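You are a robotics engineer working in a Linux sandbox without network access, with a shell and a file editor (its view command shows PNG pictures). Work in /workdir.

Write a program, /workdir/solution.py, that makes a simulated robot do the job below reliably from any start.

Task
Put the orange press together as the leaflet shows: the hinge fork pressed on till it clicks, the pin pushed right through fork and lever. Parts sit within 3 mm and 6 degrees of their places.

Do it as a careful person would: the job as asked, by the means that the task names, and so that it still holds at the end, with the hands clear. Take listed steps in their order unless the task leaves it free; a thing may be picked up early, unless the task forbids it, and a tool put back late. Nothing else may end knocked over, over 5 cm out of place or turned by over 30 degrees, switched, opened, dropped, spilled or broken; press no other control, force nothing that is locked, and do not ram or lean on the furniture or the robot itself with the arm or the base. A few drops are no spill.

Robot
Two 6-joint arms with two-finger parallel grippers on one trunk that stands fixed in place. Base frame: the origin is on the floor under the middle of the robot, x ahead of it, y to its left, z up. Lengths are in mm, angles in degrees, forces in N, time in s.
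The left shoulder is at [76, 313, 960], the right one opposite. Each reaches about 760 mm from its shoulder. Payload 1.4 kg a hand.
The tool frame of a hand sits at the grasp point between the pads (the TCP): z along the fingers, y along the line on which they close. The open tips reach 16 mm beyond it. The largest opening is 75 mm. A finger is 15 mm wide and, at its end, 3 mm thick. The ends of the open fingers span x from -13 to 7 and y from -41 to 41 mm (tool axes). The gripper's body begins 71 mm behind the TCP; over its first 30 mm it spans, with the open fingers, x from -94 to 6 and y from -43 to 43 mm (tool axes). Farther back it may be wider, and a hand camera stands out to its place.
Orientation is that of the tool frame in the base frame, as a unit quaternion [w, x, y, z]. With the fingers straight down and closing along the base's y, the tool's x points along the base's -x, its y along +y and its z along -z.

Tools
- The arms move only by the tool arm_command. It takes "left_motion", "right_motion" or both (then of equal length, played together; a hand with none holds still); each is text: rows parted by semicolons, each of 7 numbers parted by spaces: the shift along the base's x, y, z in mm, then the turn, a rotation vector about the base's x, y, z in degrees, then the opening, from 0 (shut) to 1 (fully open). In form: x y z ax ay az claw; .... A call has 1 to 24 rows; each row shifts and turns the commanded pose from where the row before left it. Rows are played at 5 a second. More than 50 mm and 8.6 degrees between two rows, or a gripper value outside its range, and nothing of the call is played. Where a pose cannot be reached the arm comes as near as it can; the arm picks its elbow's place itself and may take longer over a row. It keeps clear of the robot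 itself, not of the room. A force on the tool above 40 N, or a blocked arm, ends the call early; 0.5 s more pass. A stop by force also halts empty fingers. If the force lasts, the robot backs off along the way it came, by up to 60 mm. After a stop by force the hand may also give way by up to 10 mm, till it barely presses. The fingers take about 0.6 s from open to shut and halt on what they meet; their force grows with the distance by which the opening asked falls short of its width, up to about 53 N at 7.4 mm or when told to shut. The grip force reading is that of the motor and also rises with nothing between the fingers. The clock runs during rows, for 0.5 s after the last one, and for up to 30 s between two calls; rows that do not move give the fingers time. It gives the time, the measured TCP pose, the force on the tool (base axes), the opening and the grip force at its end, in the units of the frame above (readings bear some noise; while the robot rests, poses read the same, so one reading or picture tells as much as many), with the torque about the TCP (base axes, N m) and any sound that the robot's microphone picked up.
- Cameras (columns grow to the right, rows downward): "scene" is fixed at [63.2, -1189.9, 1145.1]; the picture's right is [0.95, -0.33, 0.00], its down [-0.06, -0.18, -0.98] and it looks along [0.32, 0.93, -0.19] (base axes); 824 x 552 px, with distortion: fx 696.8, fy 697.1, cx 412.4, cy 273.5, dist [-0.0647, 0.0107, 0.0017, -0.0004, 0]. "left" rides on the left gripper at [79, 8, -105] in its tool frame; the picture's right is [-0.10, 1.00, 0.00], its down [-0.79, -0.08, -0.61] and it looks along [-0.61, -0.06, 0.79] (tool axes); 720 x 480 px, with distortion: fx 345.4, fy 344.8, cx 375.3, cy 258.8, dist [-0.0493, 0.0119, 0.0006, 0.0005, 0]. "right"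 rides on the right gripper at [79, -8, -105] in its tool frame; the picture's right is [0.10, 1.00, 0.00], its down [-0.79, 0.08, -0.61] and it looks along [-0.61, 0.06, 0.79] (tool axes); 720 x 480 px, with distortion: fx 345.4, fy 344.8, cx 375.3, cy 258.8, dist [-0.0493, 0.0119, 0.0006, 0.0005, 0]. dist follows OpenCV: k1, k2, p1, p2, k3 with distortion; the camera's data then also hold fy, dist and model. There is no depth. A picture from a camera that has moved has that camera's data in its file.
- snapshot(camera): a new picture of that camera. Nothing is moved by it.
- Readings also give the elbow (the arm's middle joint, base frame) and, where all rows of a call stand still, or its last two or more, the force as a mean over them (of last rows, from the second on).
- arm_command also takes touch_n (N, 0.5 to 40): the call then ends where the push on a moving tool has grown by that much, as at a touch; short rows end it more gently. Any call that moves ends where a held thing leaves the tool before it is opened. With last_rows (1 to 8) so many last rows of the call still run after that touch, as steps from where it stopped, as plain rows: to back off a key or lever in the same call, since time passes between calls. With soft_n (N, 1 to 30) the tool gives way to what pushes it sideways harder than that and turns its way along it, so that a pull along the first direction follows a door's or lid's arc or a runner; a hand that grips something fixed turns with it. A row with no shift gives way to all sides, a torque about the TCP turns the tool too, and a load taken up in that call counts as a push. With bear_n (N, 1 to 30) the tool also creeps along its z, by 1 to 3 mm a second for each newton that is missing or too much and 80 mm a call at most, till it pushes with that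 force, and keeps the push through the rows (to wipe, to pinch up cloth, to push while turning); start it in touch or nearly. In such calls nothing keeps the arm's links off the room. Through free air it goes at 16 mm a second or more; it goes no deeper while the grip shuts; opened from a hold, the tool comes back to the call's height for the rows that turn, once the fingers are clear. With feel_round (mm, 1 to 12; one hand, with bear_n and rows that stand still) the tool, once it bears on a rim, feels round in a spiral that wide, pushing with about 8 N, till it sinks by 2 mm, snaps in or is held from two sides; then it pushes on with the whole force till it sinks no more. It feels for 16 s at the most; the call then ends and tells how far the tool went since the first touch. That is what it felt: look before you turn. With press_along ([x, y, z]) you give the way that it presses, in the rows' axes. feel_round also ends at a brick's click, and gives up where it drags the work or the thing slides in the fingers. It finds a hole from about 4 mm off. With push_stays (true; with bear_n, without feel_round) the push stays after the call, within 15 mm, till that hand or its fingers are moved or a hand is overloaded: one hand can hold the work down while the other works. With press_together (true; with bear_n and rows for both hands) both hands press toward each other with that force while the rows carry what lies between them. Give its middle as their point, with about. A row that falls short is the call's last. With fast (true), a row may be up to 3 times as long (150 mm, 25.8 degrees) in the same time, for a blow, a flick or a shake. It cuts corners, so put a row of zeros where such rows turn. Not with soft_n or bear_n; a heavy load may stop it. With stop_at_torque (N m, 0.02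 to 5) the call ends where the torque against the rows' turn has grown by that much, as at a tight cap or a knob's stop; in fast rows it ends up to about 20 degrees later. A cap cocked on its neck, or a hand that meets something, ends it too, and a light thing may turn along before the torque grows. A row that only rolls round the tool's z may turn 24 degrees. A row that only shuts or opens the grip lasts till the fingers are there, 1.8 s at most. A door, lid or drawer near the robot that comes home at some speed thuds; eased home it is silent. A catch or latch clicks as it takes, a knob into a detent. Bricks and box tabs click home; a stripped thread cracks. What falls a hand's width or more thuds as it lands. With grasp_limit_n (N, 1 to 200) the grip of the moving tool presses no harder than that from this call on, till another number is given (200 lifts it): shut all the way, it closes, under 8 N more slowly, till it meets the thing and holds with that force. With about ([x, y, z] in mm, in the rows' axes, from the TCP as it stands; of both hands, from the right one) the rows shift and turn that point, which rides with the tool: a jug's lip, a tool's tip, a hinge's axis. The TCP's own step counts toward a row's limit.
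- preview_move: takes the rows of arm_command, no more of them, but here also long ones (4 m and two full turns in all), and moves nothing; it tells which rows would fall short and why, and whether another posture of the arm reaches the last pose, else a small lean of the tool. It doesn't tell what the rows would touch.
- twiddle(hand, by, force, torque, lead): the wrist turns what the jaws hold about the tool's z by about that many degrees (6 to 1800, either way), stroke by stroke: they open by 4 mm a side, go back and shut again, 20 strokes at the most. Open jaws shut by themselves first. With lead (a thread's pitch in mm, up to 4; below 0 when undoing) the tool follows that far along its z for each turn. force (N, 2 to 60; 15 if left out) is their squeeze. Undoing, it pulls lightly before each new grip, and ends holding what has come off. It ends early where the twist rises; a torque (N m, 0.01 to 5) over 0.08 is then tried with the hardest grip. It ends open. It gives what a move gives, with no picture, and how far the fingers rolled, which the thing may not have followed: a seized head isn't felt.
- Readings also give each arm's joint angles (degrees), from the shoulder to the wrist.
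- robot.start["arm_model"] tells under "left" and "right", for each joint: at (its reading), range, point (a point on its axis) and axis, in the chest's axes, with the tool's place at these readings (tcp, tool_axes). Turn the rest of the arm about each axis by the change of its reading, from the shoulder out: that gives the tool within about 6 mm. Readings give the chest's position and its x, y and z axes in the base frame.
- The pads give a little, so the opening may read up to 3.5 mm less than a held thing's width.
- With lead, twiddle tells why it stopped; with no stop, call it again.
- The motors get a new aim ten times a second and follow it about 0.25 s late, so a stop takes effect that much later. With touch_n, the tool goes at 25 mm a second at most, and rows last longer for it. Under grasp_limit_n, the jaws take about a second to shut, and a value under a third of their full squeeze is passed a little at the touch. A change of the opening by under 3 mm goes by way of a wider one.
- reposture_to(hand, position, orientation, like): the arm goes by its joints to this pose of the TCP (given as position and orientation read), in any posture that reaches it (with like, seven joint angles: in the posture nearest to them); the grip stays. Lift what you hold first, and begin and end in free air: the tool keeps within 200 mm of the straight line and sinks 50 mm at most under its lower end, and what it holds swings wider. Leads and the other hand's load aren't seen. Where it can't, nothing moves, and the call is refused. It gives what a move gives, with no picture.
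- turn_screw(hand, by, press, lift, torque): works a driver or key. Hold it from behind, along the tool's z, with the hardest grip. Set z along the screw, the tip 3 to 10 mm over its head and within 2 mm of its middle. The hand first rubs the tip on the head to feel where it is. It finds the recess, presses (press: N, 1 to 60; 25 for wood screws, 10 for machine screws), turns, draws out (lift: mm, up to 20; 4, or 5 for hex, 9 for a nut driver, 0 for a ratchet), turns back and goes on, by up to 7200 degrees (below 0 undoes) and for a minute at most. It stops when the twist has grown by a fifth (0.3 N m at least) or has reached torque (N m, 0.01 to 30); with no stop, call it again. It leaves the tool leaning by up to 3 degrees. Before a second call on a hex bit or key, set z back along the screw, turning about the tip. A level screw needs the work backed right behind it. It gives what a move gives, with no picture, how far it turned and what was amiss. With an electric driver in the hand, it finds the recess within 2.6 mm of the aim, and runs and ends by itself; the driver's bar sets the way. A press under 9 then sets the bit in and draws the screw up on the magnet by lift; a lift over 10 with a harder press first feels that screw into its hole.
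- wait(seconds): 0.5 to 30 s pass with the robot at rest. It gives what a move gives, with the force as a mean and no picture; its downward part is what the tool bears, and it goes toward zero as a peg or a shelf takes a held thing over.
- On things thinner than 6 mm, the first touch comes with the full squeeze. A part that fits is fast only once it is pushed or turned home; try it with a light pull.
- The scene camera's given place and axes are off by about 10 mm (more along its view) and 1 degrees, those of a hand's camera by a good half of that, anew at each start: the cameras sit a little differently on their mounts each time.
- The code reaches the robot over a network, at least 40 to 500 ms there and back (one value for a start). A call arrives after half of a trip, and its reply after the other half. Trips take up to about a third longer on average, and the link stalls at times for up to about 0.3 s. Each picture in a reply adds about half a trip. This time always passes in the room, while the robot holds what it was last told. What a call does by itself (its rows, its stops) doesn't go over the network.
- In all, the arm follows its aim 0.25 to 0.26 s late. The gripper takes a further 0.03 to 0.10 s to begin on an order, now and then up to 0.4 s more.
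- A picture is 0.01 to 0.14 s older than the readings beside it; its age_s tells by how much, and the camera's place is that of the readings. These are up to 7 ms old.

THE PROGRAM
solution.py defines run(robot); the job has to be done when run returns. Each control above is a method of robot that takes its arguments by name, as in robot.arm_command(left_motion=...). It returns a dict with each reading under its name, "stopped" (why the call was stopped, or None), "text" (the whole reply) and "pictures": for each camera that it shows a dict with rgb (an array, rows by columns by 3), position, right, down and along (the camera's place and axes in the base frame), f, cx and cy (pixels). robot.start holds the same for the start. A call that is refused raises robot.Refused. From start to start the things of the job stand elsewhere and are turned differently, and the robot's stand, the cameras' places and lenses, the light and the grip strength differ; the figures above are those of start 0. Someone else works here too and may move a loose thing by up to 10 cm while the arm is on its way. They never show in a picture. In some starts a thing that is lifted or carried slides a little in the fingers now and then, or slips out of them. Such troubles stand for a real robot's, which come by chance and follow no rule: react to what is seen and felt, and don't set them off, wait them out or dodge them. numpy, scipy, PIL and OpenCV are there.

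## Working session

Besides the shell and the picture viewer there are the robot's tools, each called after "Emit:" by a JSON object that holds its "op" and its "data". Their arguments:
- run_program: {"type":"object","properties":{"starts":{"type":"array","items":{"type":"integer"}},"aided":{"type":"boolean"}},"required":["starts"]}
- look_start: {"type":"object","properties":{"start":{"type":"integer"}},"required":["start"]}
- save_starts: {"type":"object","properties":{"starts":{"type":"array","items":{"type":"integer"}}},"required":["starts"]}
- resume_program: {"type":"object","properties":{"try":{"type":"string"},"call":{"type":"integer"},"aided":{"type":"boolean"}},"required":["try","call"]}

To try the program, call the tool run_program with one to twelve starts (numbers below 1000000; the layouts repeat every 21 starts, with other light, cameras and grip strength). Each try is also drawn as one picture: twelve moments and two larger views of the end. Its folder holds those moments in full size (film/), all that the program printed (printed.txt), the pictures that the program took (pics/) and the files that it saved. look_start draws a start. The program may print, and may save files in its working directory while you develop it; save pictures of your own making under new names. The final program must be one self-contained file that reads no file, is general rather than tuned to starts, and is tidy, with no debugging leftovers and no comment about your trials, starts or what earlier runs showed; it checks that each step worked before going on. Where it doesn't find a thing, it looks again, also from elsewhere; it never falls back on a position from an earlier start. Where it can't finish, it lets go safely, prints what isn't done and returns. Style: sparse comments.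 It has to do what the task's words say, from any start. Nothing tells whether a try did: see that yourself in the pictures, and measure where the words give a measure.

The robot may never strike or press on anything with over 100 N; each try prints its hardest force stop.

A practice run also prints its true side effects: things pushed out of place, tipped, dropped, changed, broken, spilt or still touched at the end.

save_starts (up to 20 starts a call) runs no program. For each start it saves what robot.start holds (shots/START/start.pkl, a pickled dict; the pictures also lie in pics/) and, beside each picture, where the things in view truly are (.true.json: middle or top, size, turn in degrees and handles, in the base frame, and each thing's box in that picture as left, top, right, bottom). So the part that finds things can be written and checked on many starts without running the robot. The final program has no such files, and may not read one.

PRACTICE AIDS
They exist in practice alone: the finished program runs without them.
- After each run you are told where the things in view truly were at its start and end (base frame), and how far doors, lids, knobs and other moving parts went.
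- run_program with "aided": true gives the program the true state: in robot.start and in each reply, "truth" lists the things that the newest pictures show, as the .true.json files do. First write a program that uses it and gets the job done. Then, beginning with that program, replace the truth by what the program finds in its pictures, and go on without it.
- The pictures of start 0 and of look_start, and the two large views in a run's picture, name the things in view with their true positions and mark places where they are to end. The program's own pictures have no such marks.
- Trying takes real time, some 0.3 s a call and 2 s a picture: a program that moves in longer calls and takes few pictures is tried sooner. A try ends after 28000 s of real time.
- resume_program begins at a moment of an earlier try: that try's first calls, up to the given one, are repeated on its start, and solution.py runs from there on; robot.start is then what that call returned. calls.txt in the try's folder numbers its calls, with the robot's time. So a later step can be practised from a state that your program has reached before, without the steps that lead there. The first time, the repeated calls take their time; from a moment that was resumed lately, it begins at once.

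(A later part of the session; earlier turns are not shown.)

View /tmp/a.png

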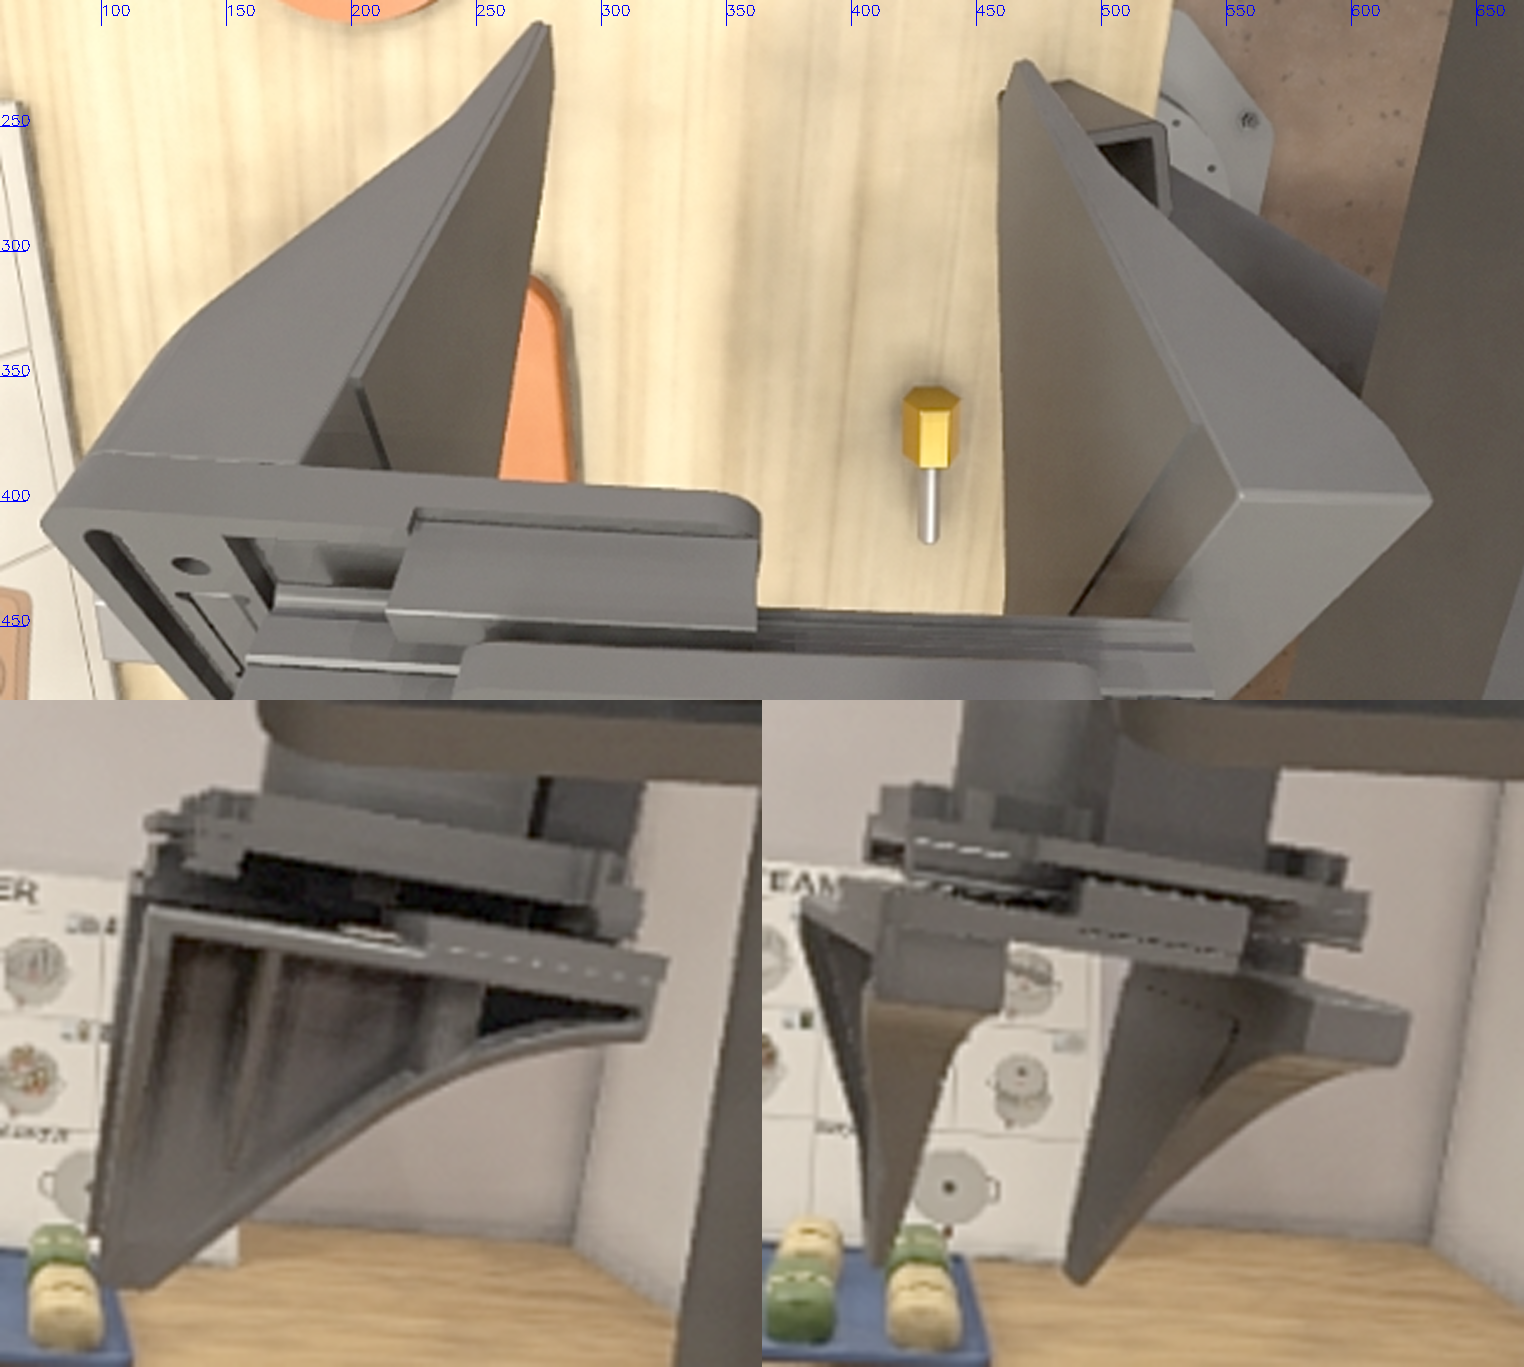

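```bash
cd /workdir/dev && cat > a_geo.py <<'E'
"""Assembles the orange press: sleeve, ring bracket, funnel, strainer, fork, lever, pin."""
from functools import cached_property, lru_cache

import cv2
import numpy as np
from scipy.spatial.transform import Rotation

X, Y, Z = np.eye(3)
norm = np.linalg.norm


# ---------------------------------------------------------------- geometry

def rotv(v):
    return cv2.Rodrigues(np.array(v, float))[0]


def logr(R):
    return Rotation.from_matrix(R).as_rotvec()


def rot(axis, degrees):
    return rotv(axis * np.radians(degrees))


def pose(R=np.eye(3), p=(0, 0, 0)):
    T = np.eye(4)
    T[:3, :3], T[:3, 3] = R, p
    return T


def shift(*p):
    return pose(p=p[0] if len(p) == 1 else p)


def inv(T):
    return pose(T[:3, :3].T, -T[:3, :3].T @ T[:3, 3])


def apply(T, points):
    return np.asarray(points, float) @ T[:3, :3].T + T[:3, 3]


def nudge(T, d):
    """T shifted by d[:3] and turned about its own origin by d[3:], in outer axes."""
    return pose(rotv(d[3:]) @ T[:3, :3], T[:3, 3] + d[:3])


def gap(A, B):
    """The nudge that takes A to B."""
    return np.r_[B[:3, 3] - A[:3, 3], logr(B[:3, :3] @ A[:3, :3].T)]


def apart(A, B):
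    d = gap(A, B)
    return norm(d[:3]), np.degrees(norm(d[3:]))


def unit(v):
    return v / np.maximum(norm(v, axis=-1, keepdims=True), 1e-9)


def cross(a, b):
    return a[..., [1, 2, 0]] * b[..., [2, 0, 1]] - a[..., [2, 0, 1]] * b[..., [1, 2, 0]]


def dot(a, b):
    return (a * b).sum(-1)


def skew(v):
    return np.array([[0, -v[2], v[1]], [v[2], 0, -v[0]], [-v[1], v[0], 0]])


def aim(yaw, tilt=0, roll=0):
    """Fingers down, leaning by tilt toward the heading yaw, then rolled."""
    return rot(Z, yaw) @ rot(Y, -tilt) @ np.diag([-1., 1., -1.]) @ rot(Z, roll)
E
cat > b_mesh.py <<'E'


# ---------------------------------------------------------------- meshes

OTHER, ORANGE, BLACK, GOLD, STEEL = range(5)


def loft(rings, colour, bevel=0., hollow=False):
    """A closed surface through rings of points: capped, or joined end to end if hollow."""
    rings = np.array(rings, float)
    k, n = rings.shape[:2]
    i, j = [g.ravel() for g in np.mgrid[:k - 1 + hollow, :n]]
    a, b, c, d = i * n + j, i * n + (j + 1) % n, (i + 1) % k * n + (j + 1) % n, (i + 1) % k * n + j
    faces = [np.c_[a, b, c], np.c_[a, c, d]]
    if not hollow:
        j = np.arange(1, n - 1)
        faces += [np.c_[0 * j, j + 1, j], np.c_[0 * j, j, j + 1] + (k - 1) * n]
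    V, F = rings.reshape(-1, 3), np.vstack(faces)
    return V, F if np.linalg.det(V[F]).sum() > 0 else F[:, ::-1], colour, bevel


def level(outline, z):
    return np.c_[outline, np.full(len(outline), z)]


def circle(r, n=40, x=0., y=0.):
    a = np.arange(n) * 2 * np.pi / n
    return np.c_[x + r * np.cos(a), y + r * np.sin(a)]


def rect(x0, x1, y0, y1):
    return np.array([[x0, y0], [x1, y0], [x1, y1], [x0, y1]], float)


def square(side):
    return rect(-side / 2, side / 2, -side / 2, side / 2)


def rounded(corners, r, n=6):
    out = []
    for a, b, c in zip(np.roll(corners, 1, 0), corners, np.roll(corners, -1, 0)):
        u, v = unit(b - a), unit(c - b)
        m, k = np.array([u[1], -u[0]]), np.array([v[1], -v[0]])
        t = np.arctan2(m[1], m[0]) + np.linspace(0, np.arccos(u @ v), n)
        out.append(b - r * (m + k) / (1 + m @ k) + r * np.c_[np.cos(t), np.sin(t)])
    return np.vstack(out)


def prism(outline, z0, z1, colour, bevel=0., hole=None):
    rings = [level(outline, z0), level(outline, z1)]
    if hole is not None:
        rings += [level(hole, z1), level(hole, z0)]
    return loft(rings, colour, bevel, hole is not None)


def lathe(profile, colour, n=40, x=0., bevel=0., hollow=False):
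    return loft([level(circle(r, n, x), z) for r, z in profile], colour, bevel, hollow)


def moved(piece, T):
    return (apply(T, piece[0]), piece[1][:, ::int(np.sign(np.linalg.det(T)))], *piece[2:])


class Shape:
    def __init__(self, *pieces):
        first = np.cumsum([0] + [len(p[0]) for p in pieces])
        self.V = np.vstack([p[0] for p in pieces])
        self.F = np.vstack([p[1] + o for p, o in zip(pieces, first)])
        self.colour, bevel = [np.concatenate([np.full(len(p[1]), p[k]) for p in pieces]) for k in (2, 3)]
        a, b, c = self.V[self.F].transpose(1, 0, 2)
        self.area = norm(cross(b - a, c - a), axis=1) / 2
        self.N = unit(cross(b - a, c - a))
        self.level = dot(self.N, a)
        ends = np.stack([self.F, np.roll(self.F, -1, 1)], -1).reshape(-1, 2)
        pairs = np.argsort(ends.min(1) * len(self.V) + ends.max(1), kind='stable').reshape(-1, 2)
        bend = dot(self.N[pairs[:, 0] // 3], self.N[pairs[:, 1] // 3])
        pairs, bend = pairs[bend < .9999], bend[bend < .9999]
        self.E, self.sides = ends[pairs[:, 0]], pairs // 3
        self.along = unit(self.V[self.E[:, 1]] - self.V[self.E[:, 0]])
        self.convex = dot(cross(*self.N[self.sides].transpose(1, 0, 2)), self.along) > 0
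        self.crease = bend < .75
        self.bevel = bevel[self.sides[:, 0]] * (self.crease & self.convex)
        self.middle = (self.V.min(0) + self.V.max(0)) / 2
        self.radius = norm(self.V - self.middle, axis=1).max()

    def cloud(self, step):
        """Surface points about step apart."""
        rng = np.random.default_rng(0)
        n = int(8 * self.area.sum() / step ** 2)
        tri = self.V[self.F[rng.choice(len(self.F), n, p=self.area / self.area.sum())]]
        P = np.vstack([self.V, (tri * rng.dirichlet([1, 1, 1], n)[..., None]).sum(1)])
        P = P[np.argsort(-norm(P - self.middle, axis=1))]
        return P[np.unique(np.floor(P / step), axis=0, return_index=True)[1]]
E
cat > pm.py <<'E'
# parametric models for the offline fit
ALONG_Y = pose(np.array([[1., 0, 0], [0, 0, -1], [0, 1, 0]]))
def m_base(x0=-154., x1=31., w0=64., w1=50., r=20., t=14., bev=2.5, c=18., h=145., cb=.8, ch=1.5, ci=1.2, gr=35., gx=-80.):
    plate = rounded(np.array([[x0, -w0], [x1, -w1], [x1, w1], [x0, w0]]), r)
    return Shape(prism(plate, 0, t, ORANGE, bev),
                 loft([level(square(c), t - 1), level(square(c), h - ch), level(square(c - 2 * ci), h)], STEEL, cb))
def m_sleeve(o=27., i=19.5, h=74., bev=1.5):
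    return Shape(prism(square(o), 0, h, BLACK, bev, square(i)))
def m_ring(o=30., i=19.5, h=34., d=80., ro=47.5, ri=39., t=10., aw=10., at=10., bev=1., b2=.1):
    return Shape(prism(square(o), 0, h, ORANGE, bev, square(i)), prism(circle(ro, 48, -d), 0, t, ORANGE, b2, circle(ri, 48, -d)),
                 prism(rect(-d + ri + 2, -o / 2 + 1, -aw, aw), 0, at, ORANGE))
def m_fork(s=29., sh=24., ck=15., r=15., hz=40., yi=8., yo=15., hr=4.3, b0=17., b1=21., bz0=18., bz1=46., bw=15., bev=1., cbv=.3):
    a = np.radians(np.arange(0, 181, 15))
    out = np.r_[np.c_[r * np.cos(a), hz + r * np.sin(a)], [[-ck, sh - .5], [0, sh - .5], [ck, sh - .5]]]
    a = np.radians(np.arange(16) * 22.5 - 45)
    hole = np.c_[hr * np.cos(a), hz + hr * np.sin(a)]
    return Shape(prism(square(s), 0, sh, ORANGE, bev), prism(rect(b0, b1, -bw, bw), bz0, bz1, ORANGE, bev),
                 *[moved(prism(out, y0, y1, ORANGE, cbv, hole), ALONG_Y) for y0, y1 in ((yi, yo), (-yo, -yi))])
def m_pin(hr=10.4, hl=22., r=3.9, l=36., ch=1.):
    T = shift(0, 0, 9) @ pose(rot(X, -90))
    return Shape(moved(prism(circle(hr, 6), -hl, 0, GOLD, .3), T), moved(lathe([(r, -1), (r, l - ch), (r - ch, l)], STEEL, 20), T))
def m_lever(er=14., ez=55., w=7., hr=4.3, z0=47., z1=63., sl=0., gx=-140., ex=-202., gr=10., gz=55., d=80., r0=35., r1=34., r2=30., r3=24., r4=12., h2=24., h3=37., h4=44., ew=7., gb=2.):
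    R = shift(0, 0, ez) @ pose(rot(Y, sl)) @ shift(0, 0, -ez)
    return Shape(moved(prism(circle(er, 24, 0, ez), -ew, ew, ORANGE, .3, circle(hr, 24, 0, ez)), ALONG_Y),
                 moved(prism(rect(gx - 1, -er / 2, -w, w), z0, z1, ORANGE, .3), R),
                 moved(prism(circle(gr, 24, -gz), ex, gx, BLACK, gb), R @ pose(rot(Y, 90))),
                 lathe([(r0, 0), (r1, h2 / 2), (r2, h2), (r3, h3), (r4, h4), (r4, z0 + 4)], ORANGE, 32, -d))
def m_strainer(r=43., t=16., c0=19., c1=18., c2=14.5, c3=8., h=50., bev=.3):
    return Shape(prism(circle(r, 48), 0, t, STEEL, bev), lathe([(c0, t - 1), (c1, t + 10), (c2, t + 20), (c3, t + 29), (.5, h)], STEEL, 20))
def m_funnel(ro=46.8, ri=44., h=62., z1=36., r2=38., z2=26., r3=14., z3=8., zi=44., r4=35., z4=28.):
    return Shape(lathe([(r3, 0), (r3, z3), (r2, z2), (r2, z1), (ro, z1), (ro, h), (ri, h), (ri, zi), (r4, zi), (r4, z4), (r3 - 2, z3 + 1), (r3 - 2, 0)], STEEL, 48, hollow=True))
def fing(side, width, z0=16., xf0=7., xf1=6., zb=-58., b0=-3., b1=-15., b2=-38., b3=-65., b4=-92., o0=2.5, o1=5., o2=13., o3=19., o4=23., o5=25., i0=0., i1=0., i2=1., i3=1.5, i5=2., z1=0., z2=-20., z3=-38., z4=-47., pz=-66., py=-37., px=6., po=26.):
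    zs = np.array([z0, z1, z2, z3, z4, zb]); xf = xf0 + (xf1 - xf0) * (z0 - zs) / (z0 - zb)
    rings = [level(rect(b, f, i, o), z) for z, f, b, i, o in zip(zs, xf, [b0, b1, b2, b3, b4, b4], [i0, i1, i2, i3, (i3 + i5) / 2, i5], [o0, o1, o2, o3, o4, o5])]
    blade = loft(rings, BLACK, .5)
    plate = prism(rect(-35, px, py, po), pz, zb + .5, BLACK, .5)
    M = np.diag([1., -1, 1, 1]); S = shift(0, width / 2, 0)
    pcs = [moved(blade, S), moved(plate, S), moved(blade, M @ S)]
    return Shape(*[moved(p, M) if side == 'right' else p for p in pcs])
E
cat > c_vision.py <<'E'


# ---------------------------------------------------------------- pictures

def ramp(x, low, high):
    return np.clip((x - low) / (high - low), 0, 1)


def sample(image, uv):
    uv = uv.astype(np.float32)
    return cv2.remap(image, uv[..., 0], uv[..., 1], cv2.INTER_LINEAR, borderMode=cv2.BORDER_REPLICATE)


class Body:
    def __init__(self, shape, T):
        self.shape, self.T = shape, T


class View:
    """A picture with the pose T of its camera and the fingers that stand in it."""

    def __init__(self, picture, T, white=np.ones(3), hand=None):
        self.rgb, self.T, self.white, self.hand = picture['rgb'], T, white, hand
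        self.f = np.array([picture['f'], picture.get('fy', picture['f'])])
        self.c = np.array([picture['cx'], picture['cy']])
        self.dist = np.array(picture.get('dist', np.zeros(5)), float)
        self.size = np.array(self.rgb.shape[1::-1])

    def pixel(self, P):
        """Pixels of points given in the camera's frame."""
        xy = np.clip(P[..., :2] / np.maximum(P[..., 2:], 1e-3), -2, 2)
        k1, k2, p1, p2 = self.dist[:4]
        x, y, r = xy[..., 0], xy[..., 1], dot(xy, xy)
        skewed = np.stack([2 * p1 * x * y + p2 * (r + 2 * x * x), p1 * (r + 2 * y * y) + 2 * p2 * x * y], -1)
        return (xy * (1 + k1 * r + k2 * r * r)[..., None] + skewed) * self.f + self.c

    def project(self, P):
        return self.pixel(apply(inv(self.T), P))

    def rays(self, uv):
        K = np.array([[self.f[0], 0, self.c[0]], [0, self.f[1], self.c[1]], [0, 0, 1]])
        xy = cv2.undistortPoints(np.array(uv, float).reshape(-1, 1, 2), K, self.dist)[:, 0]
        return np.c_[xy, np.ones(len(xy))]

    def onto(self, uv, z):
        d = self.rays(uv) @ self.T[:3, :3].T
        return self.T[:3, 3] + d * (z - self.T[2, 3]) / np.minimum(d[:, 2:], -1e-3)

    def inside(self, uv, margin=3):
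        return ((uv >= margin) & (uv < self.size - 1 - margin)).all(-1)

    def occluders(self, bodies):
        return list(bodies) + ([Body(self.hand.shape, self.T @ self.hand.T)] if self.hand else [])

    @cached_property
    def image(self):
        return cv2.GaussianBlur(self.rgb.astype(np.float32), (0, 0), .6)

    @cached_property
    def classes(self):
        """For each pixel, how much it looks like each of the parts' colours."""
        r, g, b = np.moveaxis(self.image / self.white.astype(np.float32) + 2, -1, 0)
        bright = np.percentile(r[::8, ::8], 80)
        orange = ramp(g / r, .76, .62) * ramp((g - b) / np.maximum(r - b, 1), .56, .44)
        gold = ramp(b / r, .55, .4) * ramp((g - b) / np.maximum(r - b, 1), .46, .56)
        grey = ramp(b / r, .76, .9)
        black = ramp(r, .62 * bright, .42 * bright) * np.maximum(ramp(b / r, .55, .75), ramp(r, 40, 20) * ramp(g / r, .55, .7))
        return np.stack([orange, black, gold, grey], -1).astype(np.float32)

    @cached_property
    def ridges(self):
        """Edge strength, from 0 to 1, across each of 8 directions."""
        image = np.sqrt(self.image + 8)
        gx, gy = cv2.Scharr(image, -1, 1, 0) / 32, cv2.Scharr(image, -1, 0, 1) / 32
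        xx, xy, yy = dot(gx, gx), dot(gx, gy), dot(gy, gy)
        strength = np.sqrt(xx + yy)
        strength *= strength / (strength + .3) / (cv2.dilate(strength, np.ones((3, 3))) + 1e-3)
        angle = np.arctan2(2 * xy, xx - yy)
        return [cv2.GaussianBlur(cv2.dilate(strength * np.maximum(np.cos(angle - k * np.pi / 4), 0) ** 2, np.ones((3, 3))), (0, 0), 1.2)
                for k in range(8)]


def cast(view, bodies, rays):
    """Depth, body index and face of the first hit along rays in the camera's frame."""
    depth, who, face = np.full(len(rays), 1e6), np.full(len(rays), -1), np.zeros(len(rays), int)
    for k, body in enumerate(bodies):
        s, M = body.shape, inv(view.T) @ body.T
        c = apply(M, s.middle)
        near = np.flatnonzero(norm(cross(unit(rays), c), axis=1) < s.radius)
        front = np.flatnonzero(s.N @ inv(M)[:3, 3] - s.level > .01)
        if not len(near) or not len(front):
            continue
        tri = apply(M, s.V)[s.F[front]]
        if (tri[..., 2] > 1).all():
            xy, span = tri[..., :2] / tri[..., 2:], rays[near, :2]
            keep = ((xy.max(1) > span.min(0)) & (xy.min(1) < span.max(0))).all(1)
            tri, front = tri[keep], front[keep]
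        if not len(front):
            continue
        planes = cross(tri[:, [1, 2, 0]], tri[:, [2, 0, 1]])
        planes = (planes / dot(planes[:, 0], tri[:, 0])[:, None, None]).transpose(1, 2, 0)
        a, b, c = rays[near].astype(np.float32) @ planes.astype(np.float32)
        closeness = (a + b + c) * (np.minimum(np.minimum(a, b), c) >= 0)
        best = closeness.argmax(1)
        d = 1 / np.maximum(closeness[np.arange(len(near)), best], 1e-6)
        hit = d < depth[near] - 1e-2
        depth[near[hit]], who[near[hit]], face[near[hit]] = d[hit], k, front[best[hit]]
    return depth, who, face


class Outline:
    """Points on the edges of a body that a view can see, with the colours on both sides."""

    def __init__(self, view, body, others=(), step=3.5, most=400, margin=3):
        self.view, self.body = view, body
        s, M = body.shape, inv(view.T) @ body.T
        eye = inv(M)[:3, 3]
        facing = (s.N @ eye > s.level)[s.sides]
        rim = (facing[:, 0] != facing[:, 1]) & s.convex
        V = apply(M, s.V)
        e = np.flatnonzero((rim | facing.all(1) & s.crease) & (V[s.E][..., 2] > 20).all(1))
        length = norm(np.diff(view.pixel(V)[s.E[e]], axis=1)[:, 0], axis=1)
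        at = np.arange(.5, length.sum(), max(step, length.sum() / most / 1.5))
        k = np.searchsorted(np.cumsum(length), at)
        e, t = e[k], ((np.cumsum(length)[k] - at) / length[k])[:, None]
        P = s.V[s.E[e, 0]] * t + s.V[s.E[e, 1]] * (1 - t)
        n1, n2 = s.N[s.sides[e]].transpose(1, 0, 2)
        out = unit(cross(s.along[e], P - eye))
        out *= np.sign(dot(out, n1 + n2))[:, None]
        round_off = np.where(rim[e, None], out, unit(n1 + n2)) - (n1 + n2) / np.maximum(1 + dot(n1, n2), .5)[:, None]
        C = apply(M, P)
        keep = view.inside(view.pixel(C), margin)
        e, t, P, C, out, round_off = [a[keep] for a in (e, t, P, C, out, round_off)]
        aside = out @ M[:3, :3].T * (2.5 * C[:, 2:] / view.f[0])
        probes = np.vstack([C, C - aside, C + aside, C - 2.5 * aside, C + 2.5 * aside])
        bodies = [body] + [b for b in view.occluders(others) if b is not body]
        depth, who, face = [a.reshape(5, -1) for a in cast(view, bodies, probes / probes[:, 2:])]
        keep = (depth[0] > C[:, 2] - .7) & ~((who > 0) & (depth < C[:, 2] - 4))[1:].any(0)
        colour, normal = np.zeros(who.shape, int), np.zeros(who.shape + (3,))
        for k, b in enumerate(bodies):
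            colour[who == k], normal[who == k] = b.shape.colour[face[who == k]], b.shape.N[face[who == k]] @ b.T[:3, :3].T
        alike = (colour[1] == colour[2]) & (dot(normal[1], normal[2]) > .93) & (np.abs(depth[1] - depth[2]) < 12)
        keep &= ~alike & (who[1] == 0) & (rim[e] | (who[2] == 0))
        self.edge, self.t, self.rim = e[keep], t[keep], rim[e[keep]]
        self.P, self.out = (P + round_off * s.bevel[e, None])[keep], out[keep]
        self.inner, self.outer = colour[1, keep], colour[2, keep]
        self.blur = (s.bevel[e] * view.f[0] / C[:, 2] * np.where(rim[e], .1, .6))[keep]

    def place(self):
        """Camera-frame points, their pixels, and the pixel directions across their edges."""
        M = inv(self.view.T) @ self.body.T
        C = apply(M, self.P)
        uv = self.view.pixel(C)
        along = unit(self.view.pixel(C + self.body.shape.along[self.edge] @ M[:3, :3].T * .1) - uv)
        across = along[:, ::-1] * [1, -1]
        return C, uv, across * np.sign(dot(across, self.view.pixel(C + self.out @ M[:3, :3].T * .1) - uv))[:, None]

    def match(self, reach):
        """Looks across each edge point for the picture's edge, up to reach pixels away."""
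        _, uv, across = self.place()
        if not len(uv):
            self.target, self.across, self.weight = uv, across, np.zeros(0)
            return
        s = np.arange(-np.ceil(reach) - 3, np.ceil(reach) + 3.1, .5)
        line = uv[:, None] + across[:, None] * s[:, None]
        along = across[:, None, ::-1] * [1, -1]
        profile = sum(sample(self.view.image, line + along * k) for k in (-1.2, 0, 1.2)) / 3
        change = profile[:, 6:-4] - profile[:, 4:-6], profile[:, 7:-5] - profile[:, 5:-7]
        change = change[1]
        slope = norm(change, axis=-1) + 1.5 * norm(change - dot(change, unit(profile[:, 6:-6]))[..., None] * unit(profile[:, 6:-6]), axis=-1)
        rows = np.arange(len(uv))
        classes = np.dstack([np.zeros(line.shape[:2]), sample(self.view.classes, line)])
        own = classes[rows, :, self.inner]
        painted = np.isin(self.inner, (ORANGE, BLACK, GOLD))[:, None]
        agree = np.where(painted, .1 + own[:, 2:-10], 1) * np.where(painted & (self.inner != self.outer)[:, None], 1.3 - own[:, 10:-2], 1)
        contrast = slope / (slope + 3 + .06 * norm(profile[:, 6:-6], axis=-1))
        s = s[6:-6]
        peak = np.zeros(slope.shape, bool)
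        peak[:, 1:-1] = (slope[:, 1:-1] > slope[:, :-2]) & (slope[:, 1:-1] >= slope[:, 2:])
        k = np.clip((peak * contrast * agree * np.exp(-(s / reach) ** 2)).argmax(1), 1, len(s) - 2)
        a, b, c = slope[rows, k - 1], slope[rows, k], slope[rows, k + 1]
        offset = s[k] + .25 * np.clip((a - c) / np.minimum(a - 2 * b + c, -1e-6), -1, 1)
        self.target, self.across = uv + across * offset[:, None], across
        self.weight = peak[rows, k] * ramp(contrast[rows, k], .1, .55) * np.minimum(agree[rows, k], 1)

    def misses(self):
        return dot(self.view.pixel(apply(inv(self.view.T) @ self.body.T, self.P)) - self.target, self.across)

    def support(self):
        """The share of the edge points that lie on edges in the picture."""
        return np.mean(self.weight * np.exp(-(self.misses() / (1.5 + self.blur)) ** 2)) if len(self.P) else 0.

    def slopes(self):
        """How the misses change with a nudge of the body and with one of the camera."""
        W = apply(self.body.T, self.P)
        C = apply(inv(self.view.T), W)
        g = np.c_[self.across * self.view.f / C[:, 2:], -dot(self.across * self.view.f, C[:, :2]) / C[:, 2] ** 2]
        g = g @ self.view.T[:3, :3].T
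        return np.c_[g, cross(W - self.body.T[:3, 3], g)], -np.c_[g, cross(W - self.view.T[:3, 3], g)]


class Tie:
    """A prior: the pose of b in the frame of a (or of the room) is T, to within sigma (mm, degrees)."""

    def __init__(self, b, mm, degrees, a=None, T=None):
        self.a, self.b = a, b
        self.T = self.relative() if T is None else T
        self.W = np.diag(1 / np.r_[np.ones(3) * mm, np.ones(3) * np.radians(degrees)])

    def relative(self):
        return self.b.T if self.a is None else inv(self.a.T) @ self.b.T

    def terms(self):
        miss = self.W @ gap(self.T, self.relative())
        if self.a is None:
            return miss, [(self.b, self.W)]
        J = self.W @ np.kron(np.eye(2), self.a.T[:3, :3].T)
        lever = np.eye(6)
        lever[:3, 3:] = -skew(self.b.T[:3, 3] - self.a.T[:3, 3])
        return miss, [(self.b, J), (self.a, -J @ lever)]


def fit(views, bodies, free, ties, others=(), reaches=(8, 5, 3, 2, 2)):
    """Moves the free views and bodies until the bodies' edges lie on those in the pictures."""
    at = {id(v): slice(6 * k, 6 * k + 6) for k, v in enumerate(free)}
    for n, reach in enumerate(reaches):
        if n % 2 == 0 and (n == 0 or n < len(reaches) - 1):
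            outlines = [Outline(v, b, list(bodies) + list(others)) for v in views for b in bodies]
        for o in outlines:
            o.match(reach)
        for _ in range(3):
            terms = [t.terms() for t in ties]
            for o in outlines:
                miss, scale = o.misses(), np.hypot(np.where(o.rim, 1., 1.5), o.blur)
                w = (np.sqrt(o.weight / (1 + (miss / (.25 * reach * scale)) ** 2) ** 2) / scale / max(1, reach / 2))[:, None]
                terms.append((w[:, 0] * miss, list(zip((o.body, o.view), (w * J for J in o.slopes())))))
            H, g = 1e-9 * np.eye(6 * len(free)), np.zeros(6 * len(free))
            for miss, slopes in terms:
                slopes = [(at[id(v)], J) for v, J in slopes if id(v) in at]
                for i, A in slopes:
                    g[i] += A.T @ miss
                    for j, B in slopes:
                        H[i, j] += A.T @ B
            step = -np.linalg.solve(H, g)
            for v in free:
                v.T = nudge(v.T, step[at[id(v)]])
    return outlines, np.linalg.inv(H)


def slide(outlines, reach, pull=.15):
    """The pixel shift that best lays the outlines of one view on its picture, and its score."""
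    view = outlines[0].view
    score, count = np.zeros((2 * reach + 1,) * 2, np.float32), 0

    def add(image, uv, weight):
        for (u, v), w in zip(np.rint(uv), weight):
            score[:] += w * cv2.getRectSubPix(image, score.shape, (u, v))

    for o in outlines:
        _, uv, across = o.place()
        count += len(uv)
        weight = np.where(o.rim, 1., .5)
        sector = np.rint(np.arctan2(across[:, 1], across[:, 0]) * 8 / np.pi).astype(int) % 8
        for k in set(sector):
            add(view.ridges[k], uv[sector == k], weight[sector == k])
        for colour in set(o.inner) & {ORANGE, BLACK, GOLD}:
            mask = np.ascontiguousarray(view.classes[..., colour - 1])
            own, border = o.inner == colour, (o.inner == colour) & (o.outer != colour)
            add(mask, (uv - 3 * across)[own], .5 * weight[own])
            add(mask, (uv + 3 * across)[border], -.5 * weight[border])
    d = np.arange(-reach, reach + 1)
    score *= 1 - pull * np.hypot(*np.meshgrid(d, d)) / reach
    v, u = np.unravel_index(score.argmax(), score.shape)
    return np.array([d[u], d[v]]), score.max() / max(count, 30)
E
cat > dbg.py <<'E'
import pickle, glob, json, time, sys
np.set_printoptions(precision=2, suppress=True, linewidth=170)
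def picT(p):
    U, _, Vt = np.linalg.svd(np.c_[p['right'], p['down'], p['along']])
    return pose(U @ Vt, p['position'])
def draw(view, outlines, zoom=3, size=None, pad=15, flip=True, text=''):
    uv = np.vstack([o.place()[1] for o in outlines] + [np.zeros((0, 2))])
    if not len(uv): return np.zeros((size or 100, size or 100, 3), np.uint8)
    c = (uv.min(0) + uv.max(0)) / 2; half = (uv.max(0) - uv.min(0)).max() / 2 + pad
    if size: zoom = size / 2 / half
    n = size or int(2 * half * zoom)
    sg = -1 if flip else 1
    A = np.array([[sg * zoom, 0, n / 2 - sg * zoom * c[0]], [0, sg * zoom, n / 2 - sg * zoom * c[1]]])
    im = cv2.warpAffine(np.ascontiguousarray(view.rgb[..., ::-1]), A, (n, n), flags=cv2.INTER_CUBIC)
    for o in outlines:
        p = o.place()[1] @ A[:, :2].T + A[:, 2]
        w = o.weight * np.exp(-(o.misses() / 1.5) ** 2) if hasattr(o, 'weight') else np.ones(len(p))
        for q, k in zip(p, w):
            cv2.circle(im, tuple(np.rint(q * 16).astype(int)), 14, (0, 255, 0) if k > .3 else (255, 0, 255), -1, cv2.LINE_AA, 4)
    cv2.putText(im, text, (4, 16), 0, .5, (255, 0, 0), 2)
    return im
def sheet(ims, cols, fn='/tmp/a.png'):
    ims = list(ims)
    while len(ims) % cols: ims.append(ims[0] * 0)
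    cv2.imwrite(fn, np.vstack([np.hstack(ims[i:i + cols]) for i in range(0, len(ims), cols)]))
E
cat > shapefit.py <<'E'
import inspect
for f in ('a_geo', 'b_mesh', 'c_vision', 'pm', 'dbg'): exec(open(f'/workdir/dev/{f}.py').read())
def defaults(fn): return {k: v.default for k, v in inspect.signature(fn).parameters.items() if v.default is not inspect._empty}
def shapefit(items, P, sig, rounds=(5, 4, 3, 3, 2, 2, 2, 2)):
    """items: dicts view, make(P), T0 (prior), mm, deg; each has its own pose"""
    keys = [k for k in P if sig.get(k, sig['*']) > 0]; P0 = dict(P); P = dict(P)
    S = np.array([sig.get(k, sig['*']) for k in keys])
    for it in items: it.setdefault('body', Body(None, it['T0'].copy()))
    for reach in rounds:
        H = np.diag(1 / S ** 2); g = np.array([P[k] - P0[k] for k in keys]) / S ** 2
        cache = {}
        for it in items:
            key = it.get('key')
            if key not in cache: cache[key] = it['make'](P), [it['make']({**P, k: P[k] + .02}) for k in keys]
            s, ds = cache[key]
            b, v = it['body'], it['view']; b.shape = s
            tie = Tie(b, it['mm'], it['deg'], T=it['T0'])
            (o,), _ = fit([v], [b], [b], [tie], others=it.get('others', ()), reaches=(reach, reach)); it['o'] = o
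            o.match(reach)
            miss = o.misses(); scale = np.hypot(np.where(o.rim, 1., 1.5), o.blur)
            w = np.sqrt(o.weight / (1 + (miss / (.35 * reach * scale)) ** 2) ** 2) / scale
            Jb = o.slopes()[0]; gb = Jb[:, :3] @ b.T[:3, :3]
            E = s.E[o.edge]; n1, n2 = s.N[s.sides[o.edge]].transpose(1, 0, 2)
            ro = np.where(o.rim[:, None], o.out, unit(n1 + n2)) - (n1 + n2) / np.maximum(1 + dot(n1, n2), .5)[:, None]
            Jp = np.stack([dot(gb, (d.V - s.V)[E[:, 0]] * o.t + (d.V - s.V)[E[:, 1]] * (1 - o.t) + (ro * (d.bevel - s.bevel)[o.edge, None] if len(d.bevel) == len(s.bevel) else 0)) / .02 for d in ds], 1)
            tm, ((_, TJ),) = tie.terms()
            A = np.r_[w[:, None] * Jb, TJ]; B = np.r_[w[:, None] * Jp, np.zeros((6, len(keys)))]; r = np.r_[w * miss, tm]
            Q = np.linalg.qr(A)[0]; B = B - Q @ (Q.T @ B)
            H += B.T @ B; g += B.T @ r
        d = -np.linalg.solve(H, g)
        for k, x in zip(keys, d): P[k] += float(x)
    sd = np.sqrt(np.diag(np.linalg.inv(H)))
    print(', '.join('%s=%.2f(%.2f)' % (k, P[k], e) for k, e in zip(keys, sd)))
    print('support', np.array([it['o'].support() for it in items]))
    return P
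E
cat > /tmp/t.py <<'E'
exec(open('/workdir/dev/shapefit.py').read())
L=pickle.load(open('/workdir/runs/006_start1/log.pkl','rb'))
items=[]
for l in L[:10]:
    p=l['pic']; v=View(p,inv(l['T'])@picT(p),white=np.array([1,.92,.85]))
    items.append(dict(view=v,make=lambda P,l=l:fing(l['cam'],l['w'],**P),T0=np.eye(4),mm=4,deg=.6,key=(l['cam'],l['w'])))
P=defaults(fing)
ims=[]
for it in items[:4]:
    b=Body(it['make'](P),np.eye(4)); o=Outline(it['view'],b); ims.append(draw(it['view'],[o],size=700))
sheet(ims,2)
print(items[0]['view'].T,items[1]['view'].T)
E
python3 /tmp/t.py
```

```text
[[  -0.1    -0.79   -0.61   78.96]
 [   1.     -0.08   -0.06    8.24]
 [   0.     -0.61    0.79 -105.7 ]
 [   0.      0.      0.      1.  ]] [[   0.1    -0.79   -0.61   79.17]
 [   1.      0.08    0.06   -7.96]
 [   0.     -0.61    0.79 -104.06]
 [   0.      0.      0.      1.  ]]
```

View /tmp/a.png

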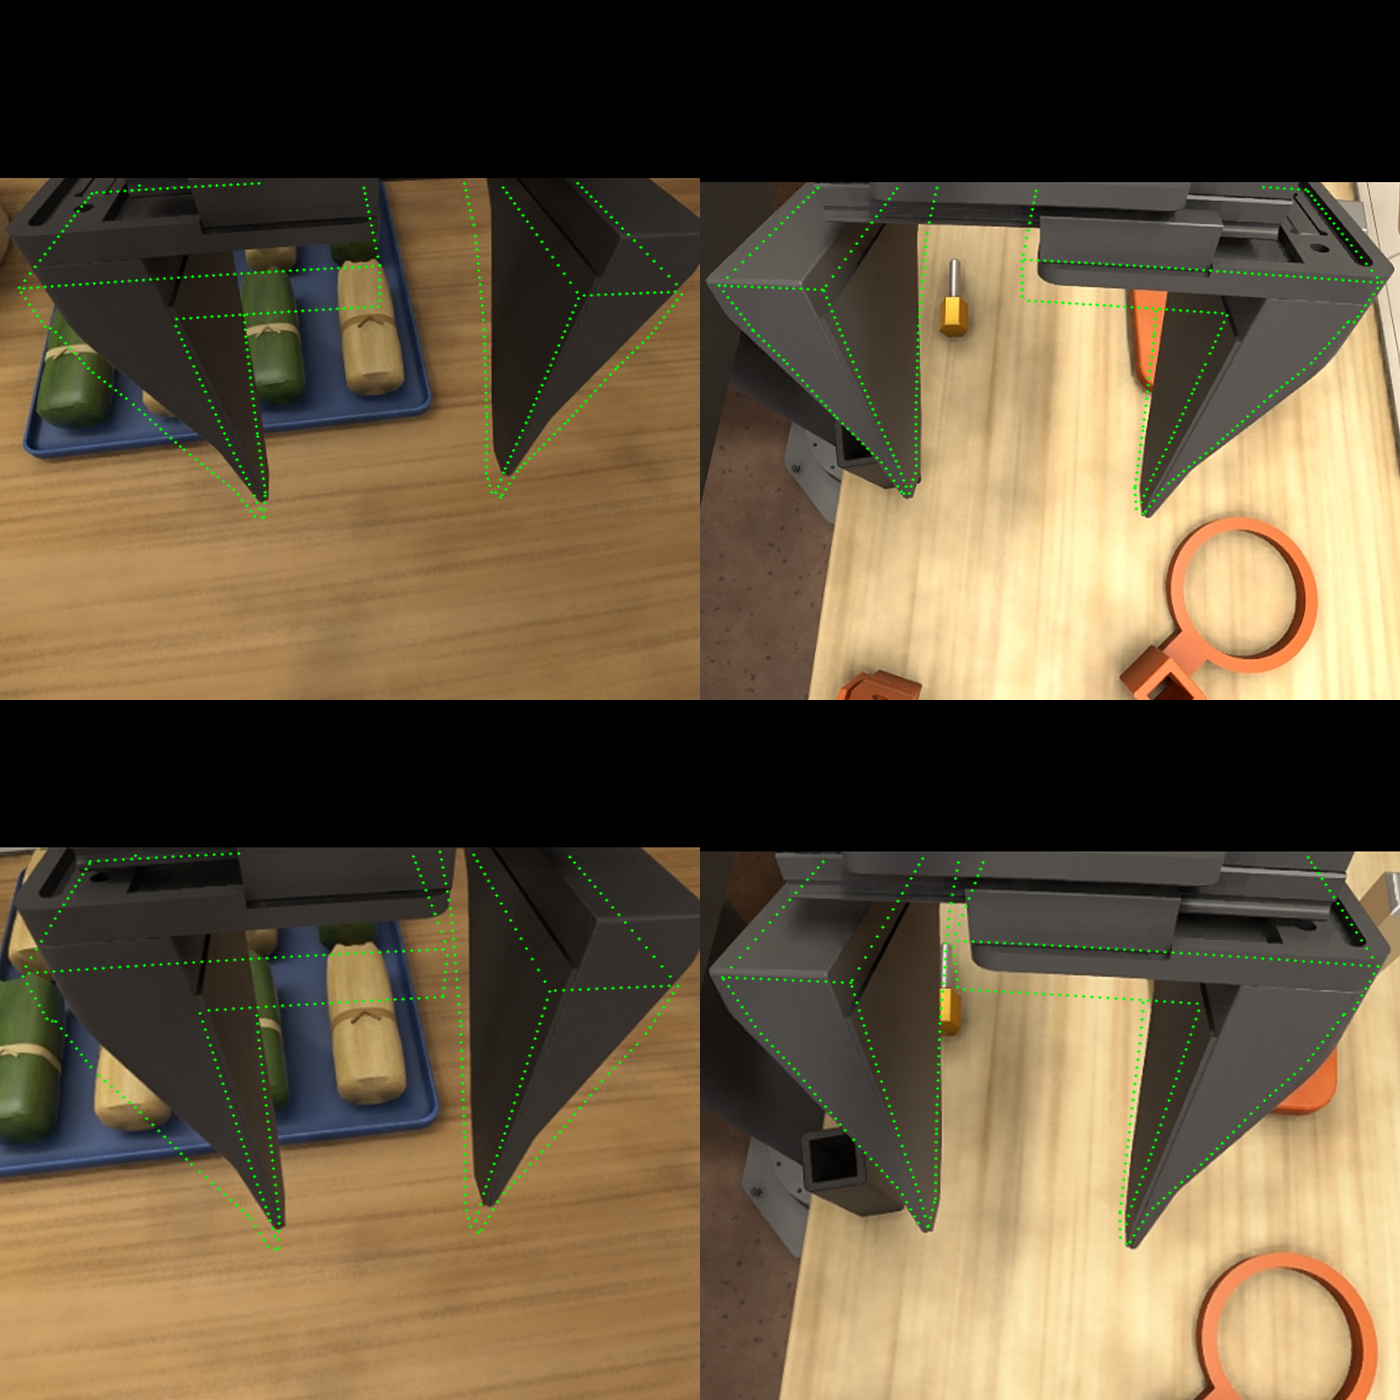

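```bash
cd /workdir/dev && cat >> shapefit.py <<'E'
def groupfit(groups, P, sig, rounds):
    """groups: dict(T, T0, mm, deg, shots=[(view, key)]); make(key, P)"""
    keys = [k for k in P if sig.get(k, sig['*']) > 0]; P0 = dict(P); P = dict(P)
    S = np.array([sig.get(k, sig['*']) for k in keys])
    for reach, shape_free in rounds:
        H = np.diag(1 / S ** 2) * (1 if shape_free else 1e8); g = np.array([P[k] - P0[k] for k in keys]) / S ** 2
        cache = {}; back = []
        for G in groups:
            As, Bs, rs = [], [], []; G['o'] = []
            for v, key in G['shots']:
                if key not in cache: cache[key] = G['make'](key, P), [G['make'](key, {**P, k: P[k] + .02}) for k in keys]
                s, ds = cache[key]; b = Body(s, G['T'])
                o = Outline(v, b, G.get('others', ())); o.match(reach); G['o'].append(o)
                miss = o.misses(); scale = np.hypot(np.where(o.rim, 1., 2), o.blur) * max(1, reach / 3)
                w = np.sqrt(o.weight / (1 + (miss / (.4 * reach)) ** 2) ** 2) / scale
                Jb = o.slopes()[0]; gb = Jb[:, :3] @ b.T[:3, :3]; E = s.E[o.edge]
                Jp = np.stack([dot(gb, (d.V - s.V)[E[:, 0]] * o.t + (d.V - s.V)[E[:, 1]] * (1 - o.t)) / .02 for d in ds], 1)
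                As.append(w[:, None] * Jb); Bs.append(w[:, None] * Jp); rs.append(w * miss)
            tm, ((_, TJ),) = Tie(b, G['mm'], G['deg'], T=G['T0']).terms()
            A = np.vstack(As + [TJ]); B = np.vstack(Bs + [np.zeros((6, len(keys)))]); r = np.concatenate(rs + [tm])
            Q = np.linalg.qr(A)[0]; B2 = B - Q @ (Q.T @ B)
            H += B2.T @ B2; g += B2.T @ r; back.append((A, B, r))
        d = -np.linalg.solve(H, g)
        for G, (A, B, r) in zip(groups, back): G['T'] = nudge(G['T'], -np.linalg.lstsq(A, r + B @ d, rcond=None)[0])
        for k, x in zip(keys, d): P[k] += float(x)
    sd = np.sqrt(np.diag(np.linalg.inv(H)))
    print(', '.join('%s=%.2f(%.2f)' % (k, P[k], e) for k, e in zip(keys, sd)))
    print('support', np.array([np.mean([o.support() for o in G['o']]) for G in groups]))
    return P
E
python3 - <<'E'
import re
s=open('/workdir/dev/pm.py').read()
s=s[:s.index('def fing')]+'''def fing(side, width, z0=16., xf0=7., xf1=6., zb=-59., b0=-3., b1=-17., b2=-43., b3=-75., b4=-92., o0=2.5, o1=5., o2=14.5, o3=24., o5=26., i0=0., i1=0., i2=.7, i3=1.5, i5=3.5, z1=-2., z2=-25., z3=-48., pz0=-61., pz=-68., py=-33., px=6., po=26.):
    zs = np.array([z0, z1, z2, z3, z3 - .6, zb]); xf = xf0 + (xf1 - xf0) * (z0 - zs) / (z0 - zb)
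    rings = [level(rect(b, f, i, o), z) for z, f, b, i, o in zip(zs, xf, [b0, b1, b2, b3, b4, b4], [i0, i1, i2, i3, i5, i5], [o0, o1, o2, o3, o3 + .1, o5])]
    M = np.diag([1., -1, 1, 1]); S = shift(0, width / 2, 0)
    long = rings[:-1] + [rings[-1] + [0, 0, pz0 - zb - 1]]
    plate = prism(rect(-35, px, py, po), pz, pz0, BLACK, .5)
    pcs = [moved(loft(long, BLACK, .5), S), moved(plate, S), moved(loft(rings, BLACK, .5), M @ S)]
    return Shape(*[moved(p, M) if side == 'right' else p for p in pcs])
'''
open('/workdir/dev/pm.py','w').write(s)
E
cat > /tmp/t.py <<'E'
exec(open('/workdir/dev/shapefit.py').read())
from scipy.optimize import least_squares
for s in range(0,21,4):
    d=pickle.load(open(f'/workdir/shots/{s}/start.pkl','rb'))
    print([ (inv(pose(Rotation.from_quat(np.roll(d[c+'_orientation'],-1)).as_matrix(),d[c+'_position']))@picT(d['pictures'][c]))[:3,3] for c in('left','right')])
L=pickle.load(open('/workdir/runs/006_start1/log.pkl','rb'))
# hand-picked points (picture turned by 180): tipA, top-outer plate corner, plate end, tipB, B top outer, B top inner
pts={0:[(255,257),(52,42),(345,48),(445,237),(614,44),(537,46)],4:[(310,251),(163,26),(445,42),(393,242),(527,47),(450,49)],
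     1:[(443,270),(642,70),(354,81),(249,255),(86,79),(163,81)],5:[(387,267),(535,57),(256,74),(306,260),(175,82),(252,84)]}
def res(x):
    out=[]
    for i,uv in pts.items():
        l=L[i]; k=i%2; v=View(l['pic'],inv(l['T'])@picT(l['pic'])); w=l['w']/2
        T=nudge(np.eye(4),x[12+6*k:18+6*k]*[1,1,1,.01,.01,.01])
        tip,pc,pe,bo=x[0:3],x[3:6],x[6:9],x[9:12]; bi=bo*[1,0,1]+[0,x[24],0]
        P=np.array([tip,pc,pe,tip,bo,bi])+[0,w,0]; P[3:,1]*=-1
        if k: P[:,1]*=-1
        out.append((v.project(apply(T,P))-([719,479]-np.array(uv))).ravel())
    return np.r_[np.concatenate(out),x[12:24]/4,(x[0]-6.5)*2,(x[2]-16)*2,(x[1]-1.2)*2,(x[3]-6)]
r=least_squares(res,np.r_[6,1,16,6,26,-68,6,-33,-61,6,26,-59,np.zeros(12),3.])
print(r.x[:12].reshape(4,3),r.x[12:24].reshape(2,6),r.x[24],r.fun.std())
G=[dict(T=nudge(np.eye(4),r.x[12+6*k:18+6*k]*[1,1,1,.01,.01,.01]),T0=np.eye(4),mm=4,deg=.6,make=lambda key,P:fing(*key,**P),shots=[(View(l['pic'],inv(l['T'])@picT(l['pic']),white=np.array([1,.92,.85])),(l['cam'],l['w'])) for l in L[k:10:2]]) for k in (0,1)]
P=defaults(fing); P.update(px=r.x[3],po=r.x[4],pz=r.x[5],py=r.x[7],pz0=r.x[8],xf1=r.x[9],o5=r.x[10],zb=r.x[11],i5=r.x[24])
P=groupfit(G,P,{'*':2,'z0':0,'xf0':0,'i0':0,'z2':0,'b4':0,'b3':0,'b2':1},[(10,1),(8,1),(6,1),(6,1),(4,1),(4,1),(3,1),(3,1),(2,1),(2,1),(2,1)])
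for g in G: print(gap(np.eye(4),g['T'])*[1,1,1,57,57,57])
pickle.dump((P,[g['T'] for g in G]),open('/tmp/fing.pkl','wb'))
sheet([draw(o.view,[o],size=760)[130:630] for g in G for o in g['o'][::2][:2]],2)
E
python3 /tmp/t.py
```

```text
[array([  79.6 ,    7.74, -105.54]), array([  79.21,   -7.76, -104.24])]
[array([  79.81,    7.57, -105.36]), array([  79.19,   -7.82, -104.4 ])]
[array([  78.8 ,    8.34, -105.64]), array([  79.01,   -7.96, -103.94])]
[array([  79.39,    8.17, -105.77]), array([  79.23,   -7.93, -104.1 ])]
[array([  79.51,    7.12, -105.23]), array([  79.58,   -7.5 , -103.77])]
[array([  80.19,    8.2 , -105.78]), array([  79.09,   -8.02, -104.03])]
[[  6.44   1.7   15.94]
 [  6.1   22.18 -71.6 ]
 [  5.04 -37.34 -63.61]
 [  3.66  29.1  -60.2 ]] [[-3.29 -2.07 -5.38  3.08 -0.78 -0.76]
 [ 0.97 -2.06  1.46 -1.82 -0.73 -2.49]] 9.512268837557867 1.143699644943116
xf1=6.70(0.33), zb=-60.41(0.27), b0=-5.04(0.62), b1=-22.49(0.85), b2=-43.24(0.59), o0=3.14(0.13), o1=6.22(0.22), o2=13.69(0.13), o3=23.41(0.13), o5=26.84(0.15), i1=0.27(0.08), i2=2.02(0.08), i3=1.45(0.08), i5=6.39(0.12), z1=-4.67(0.74), z3=-49.26(0.31), pz0=-62.25(0.27), pz=-69.23(0.26), py=-35.56(0.09), px=6.06(0.33), po=24.18(0.12)
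support [0.47 0.52]
[-2.54 -2.28 -7.19  0.68 -0.34 -0.96]
[ 1.53 -1.49 -0.13  0.04 -0.43 -0.42]
```

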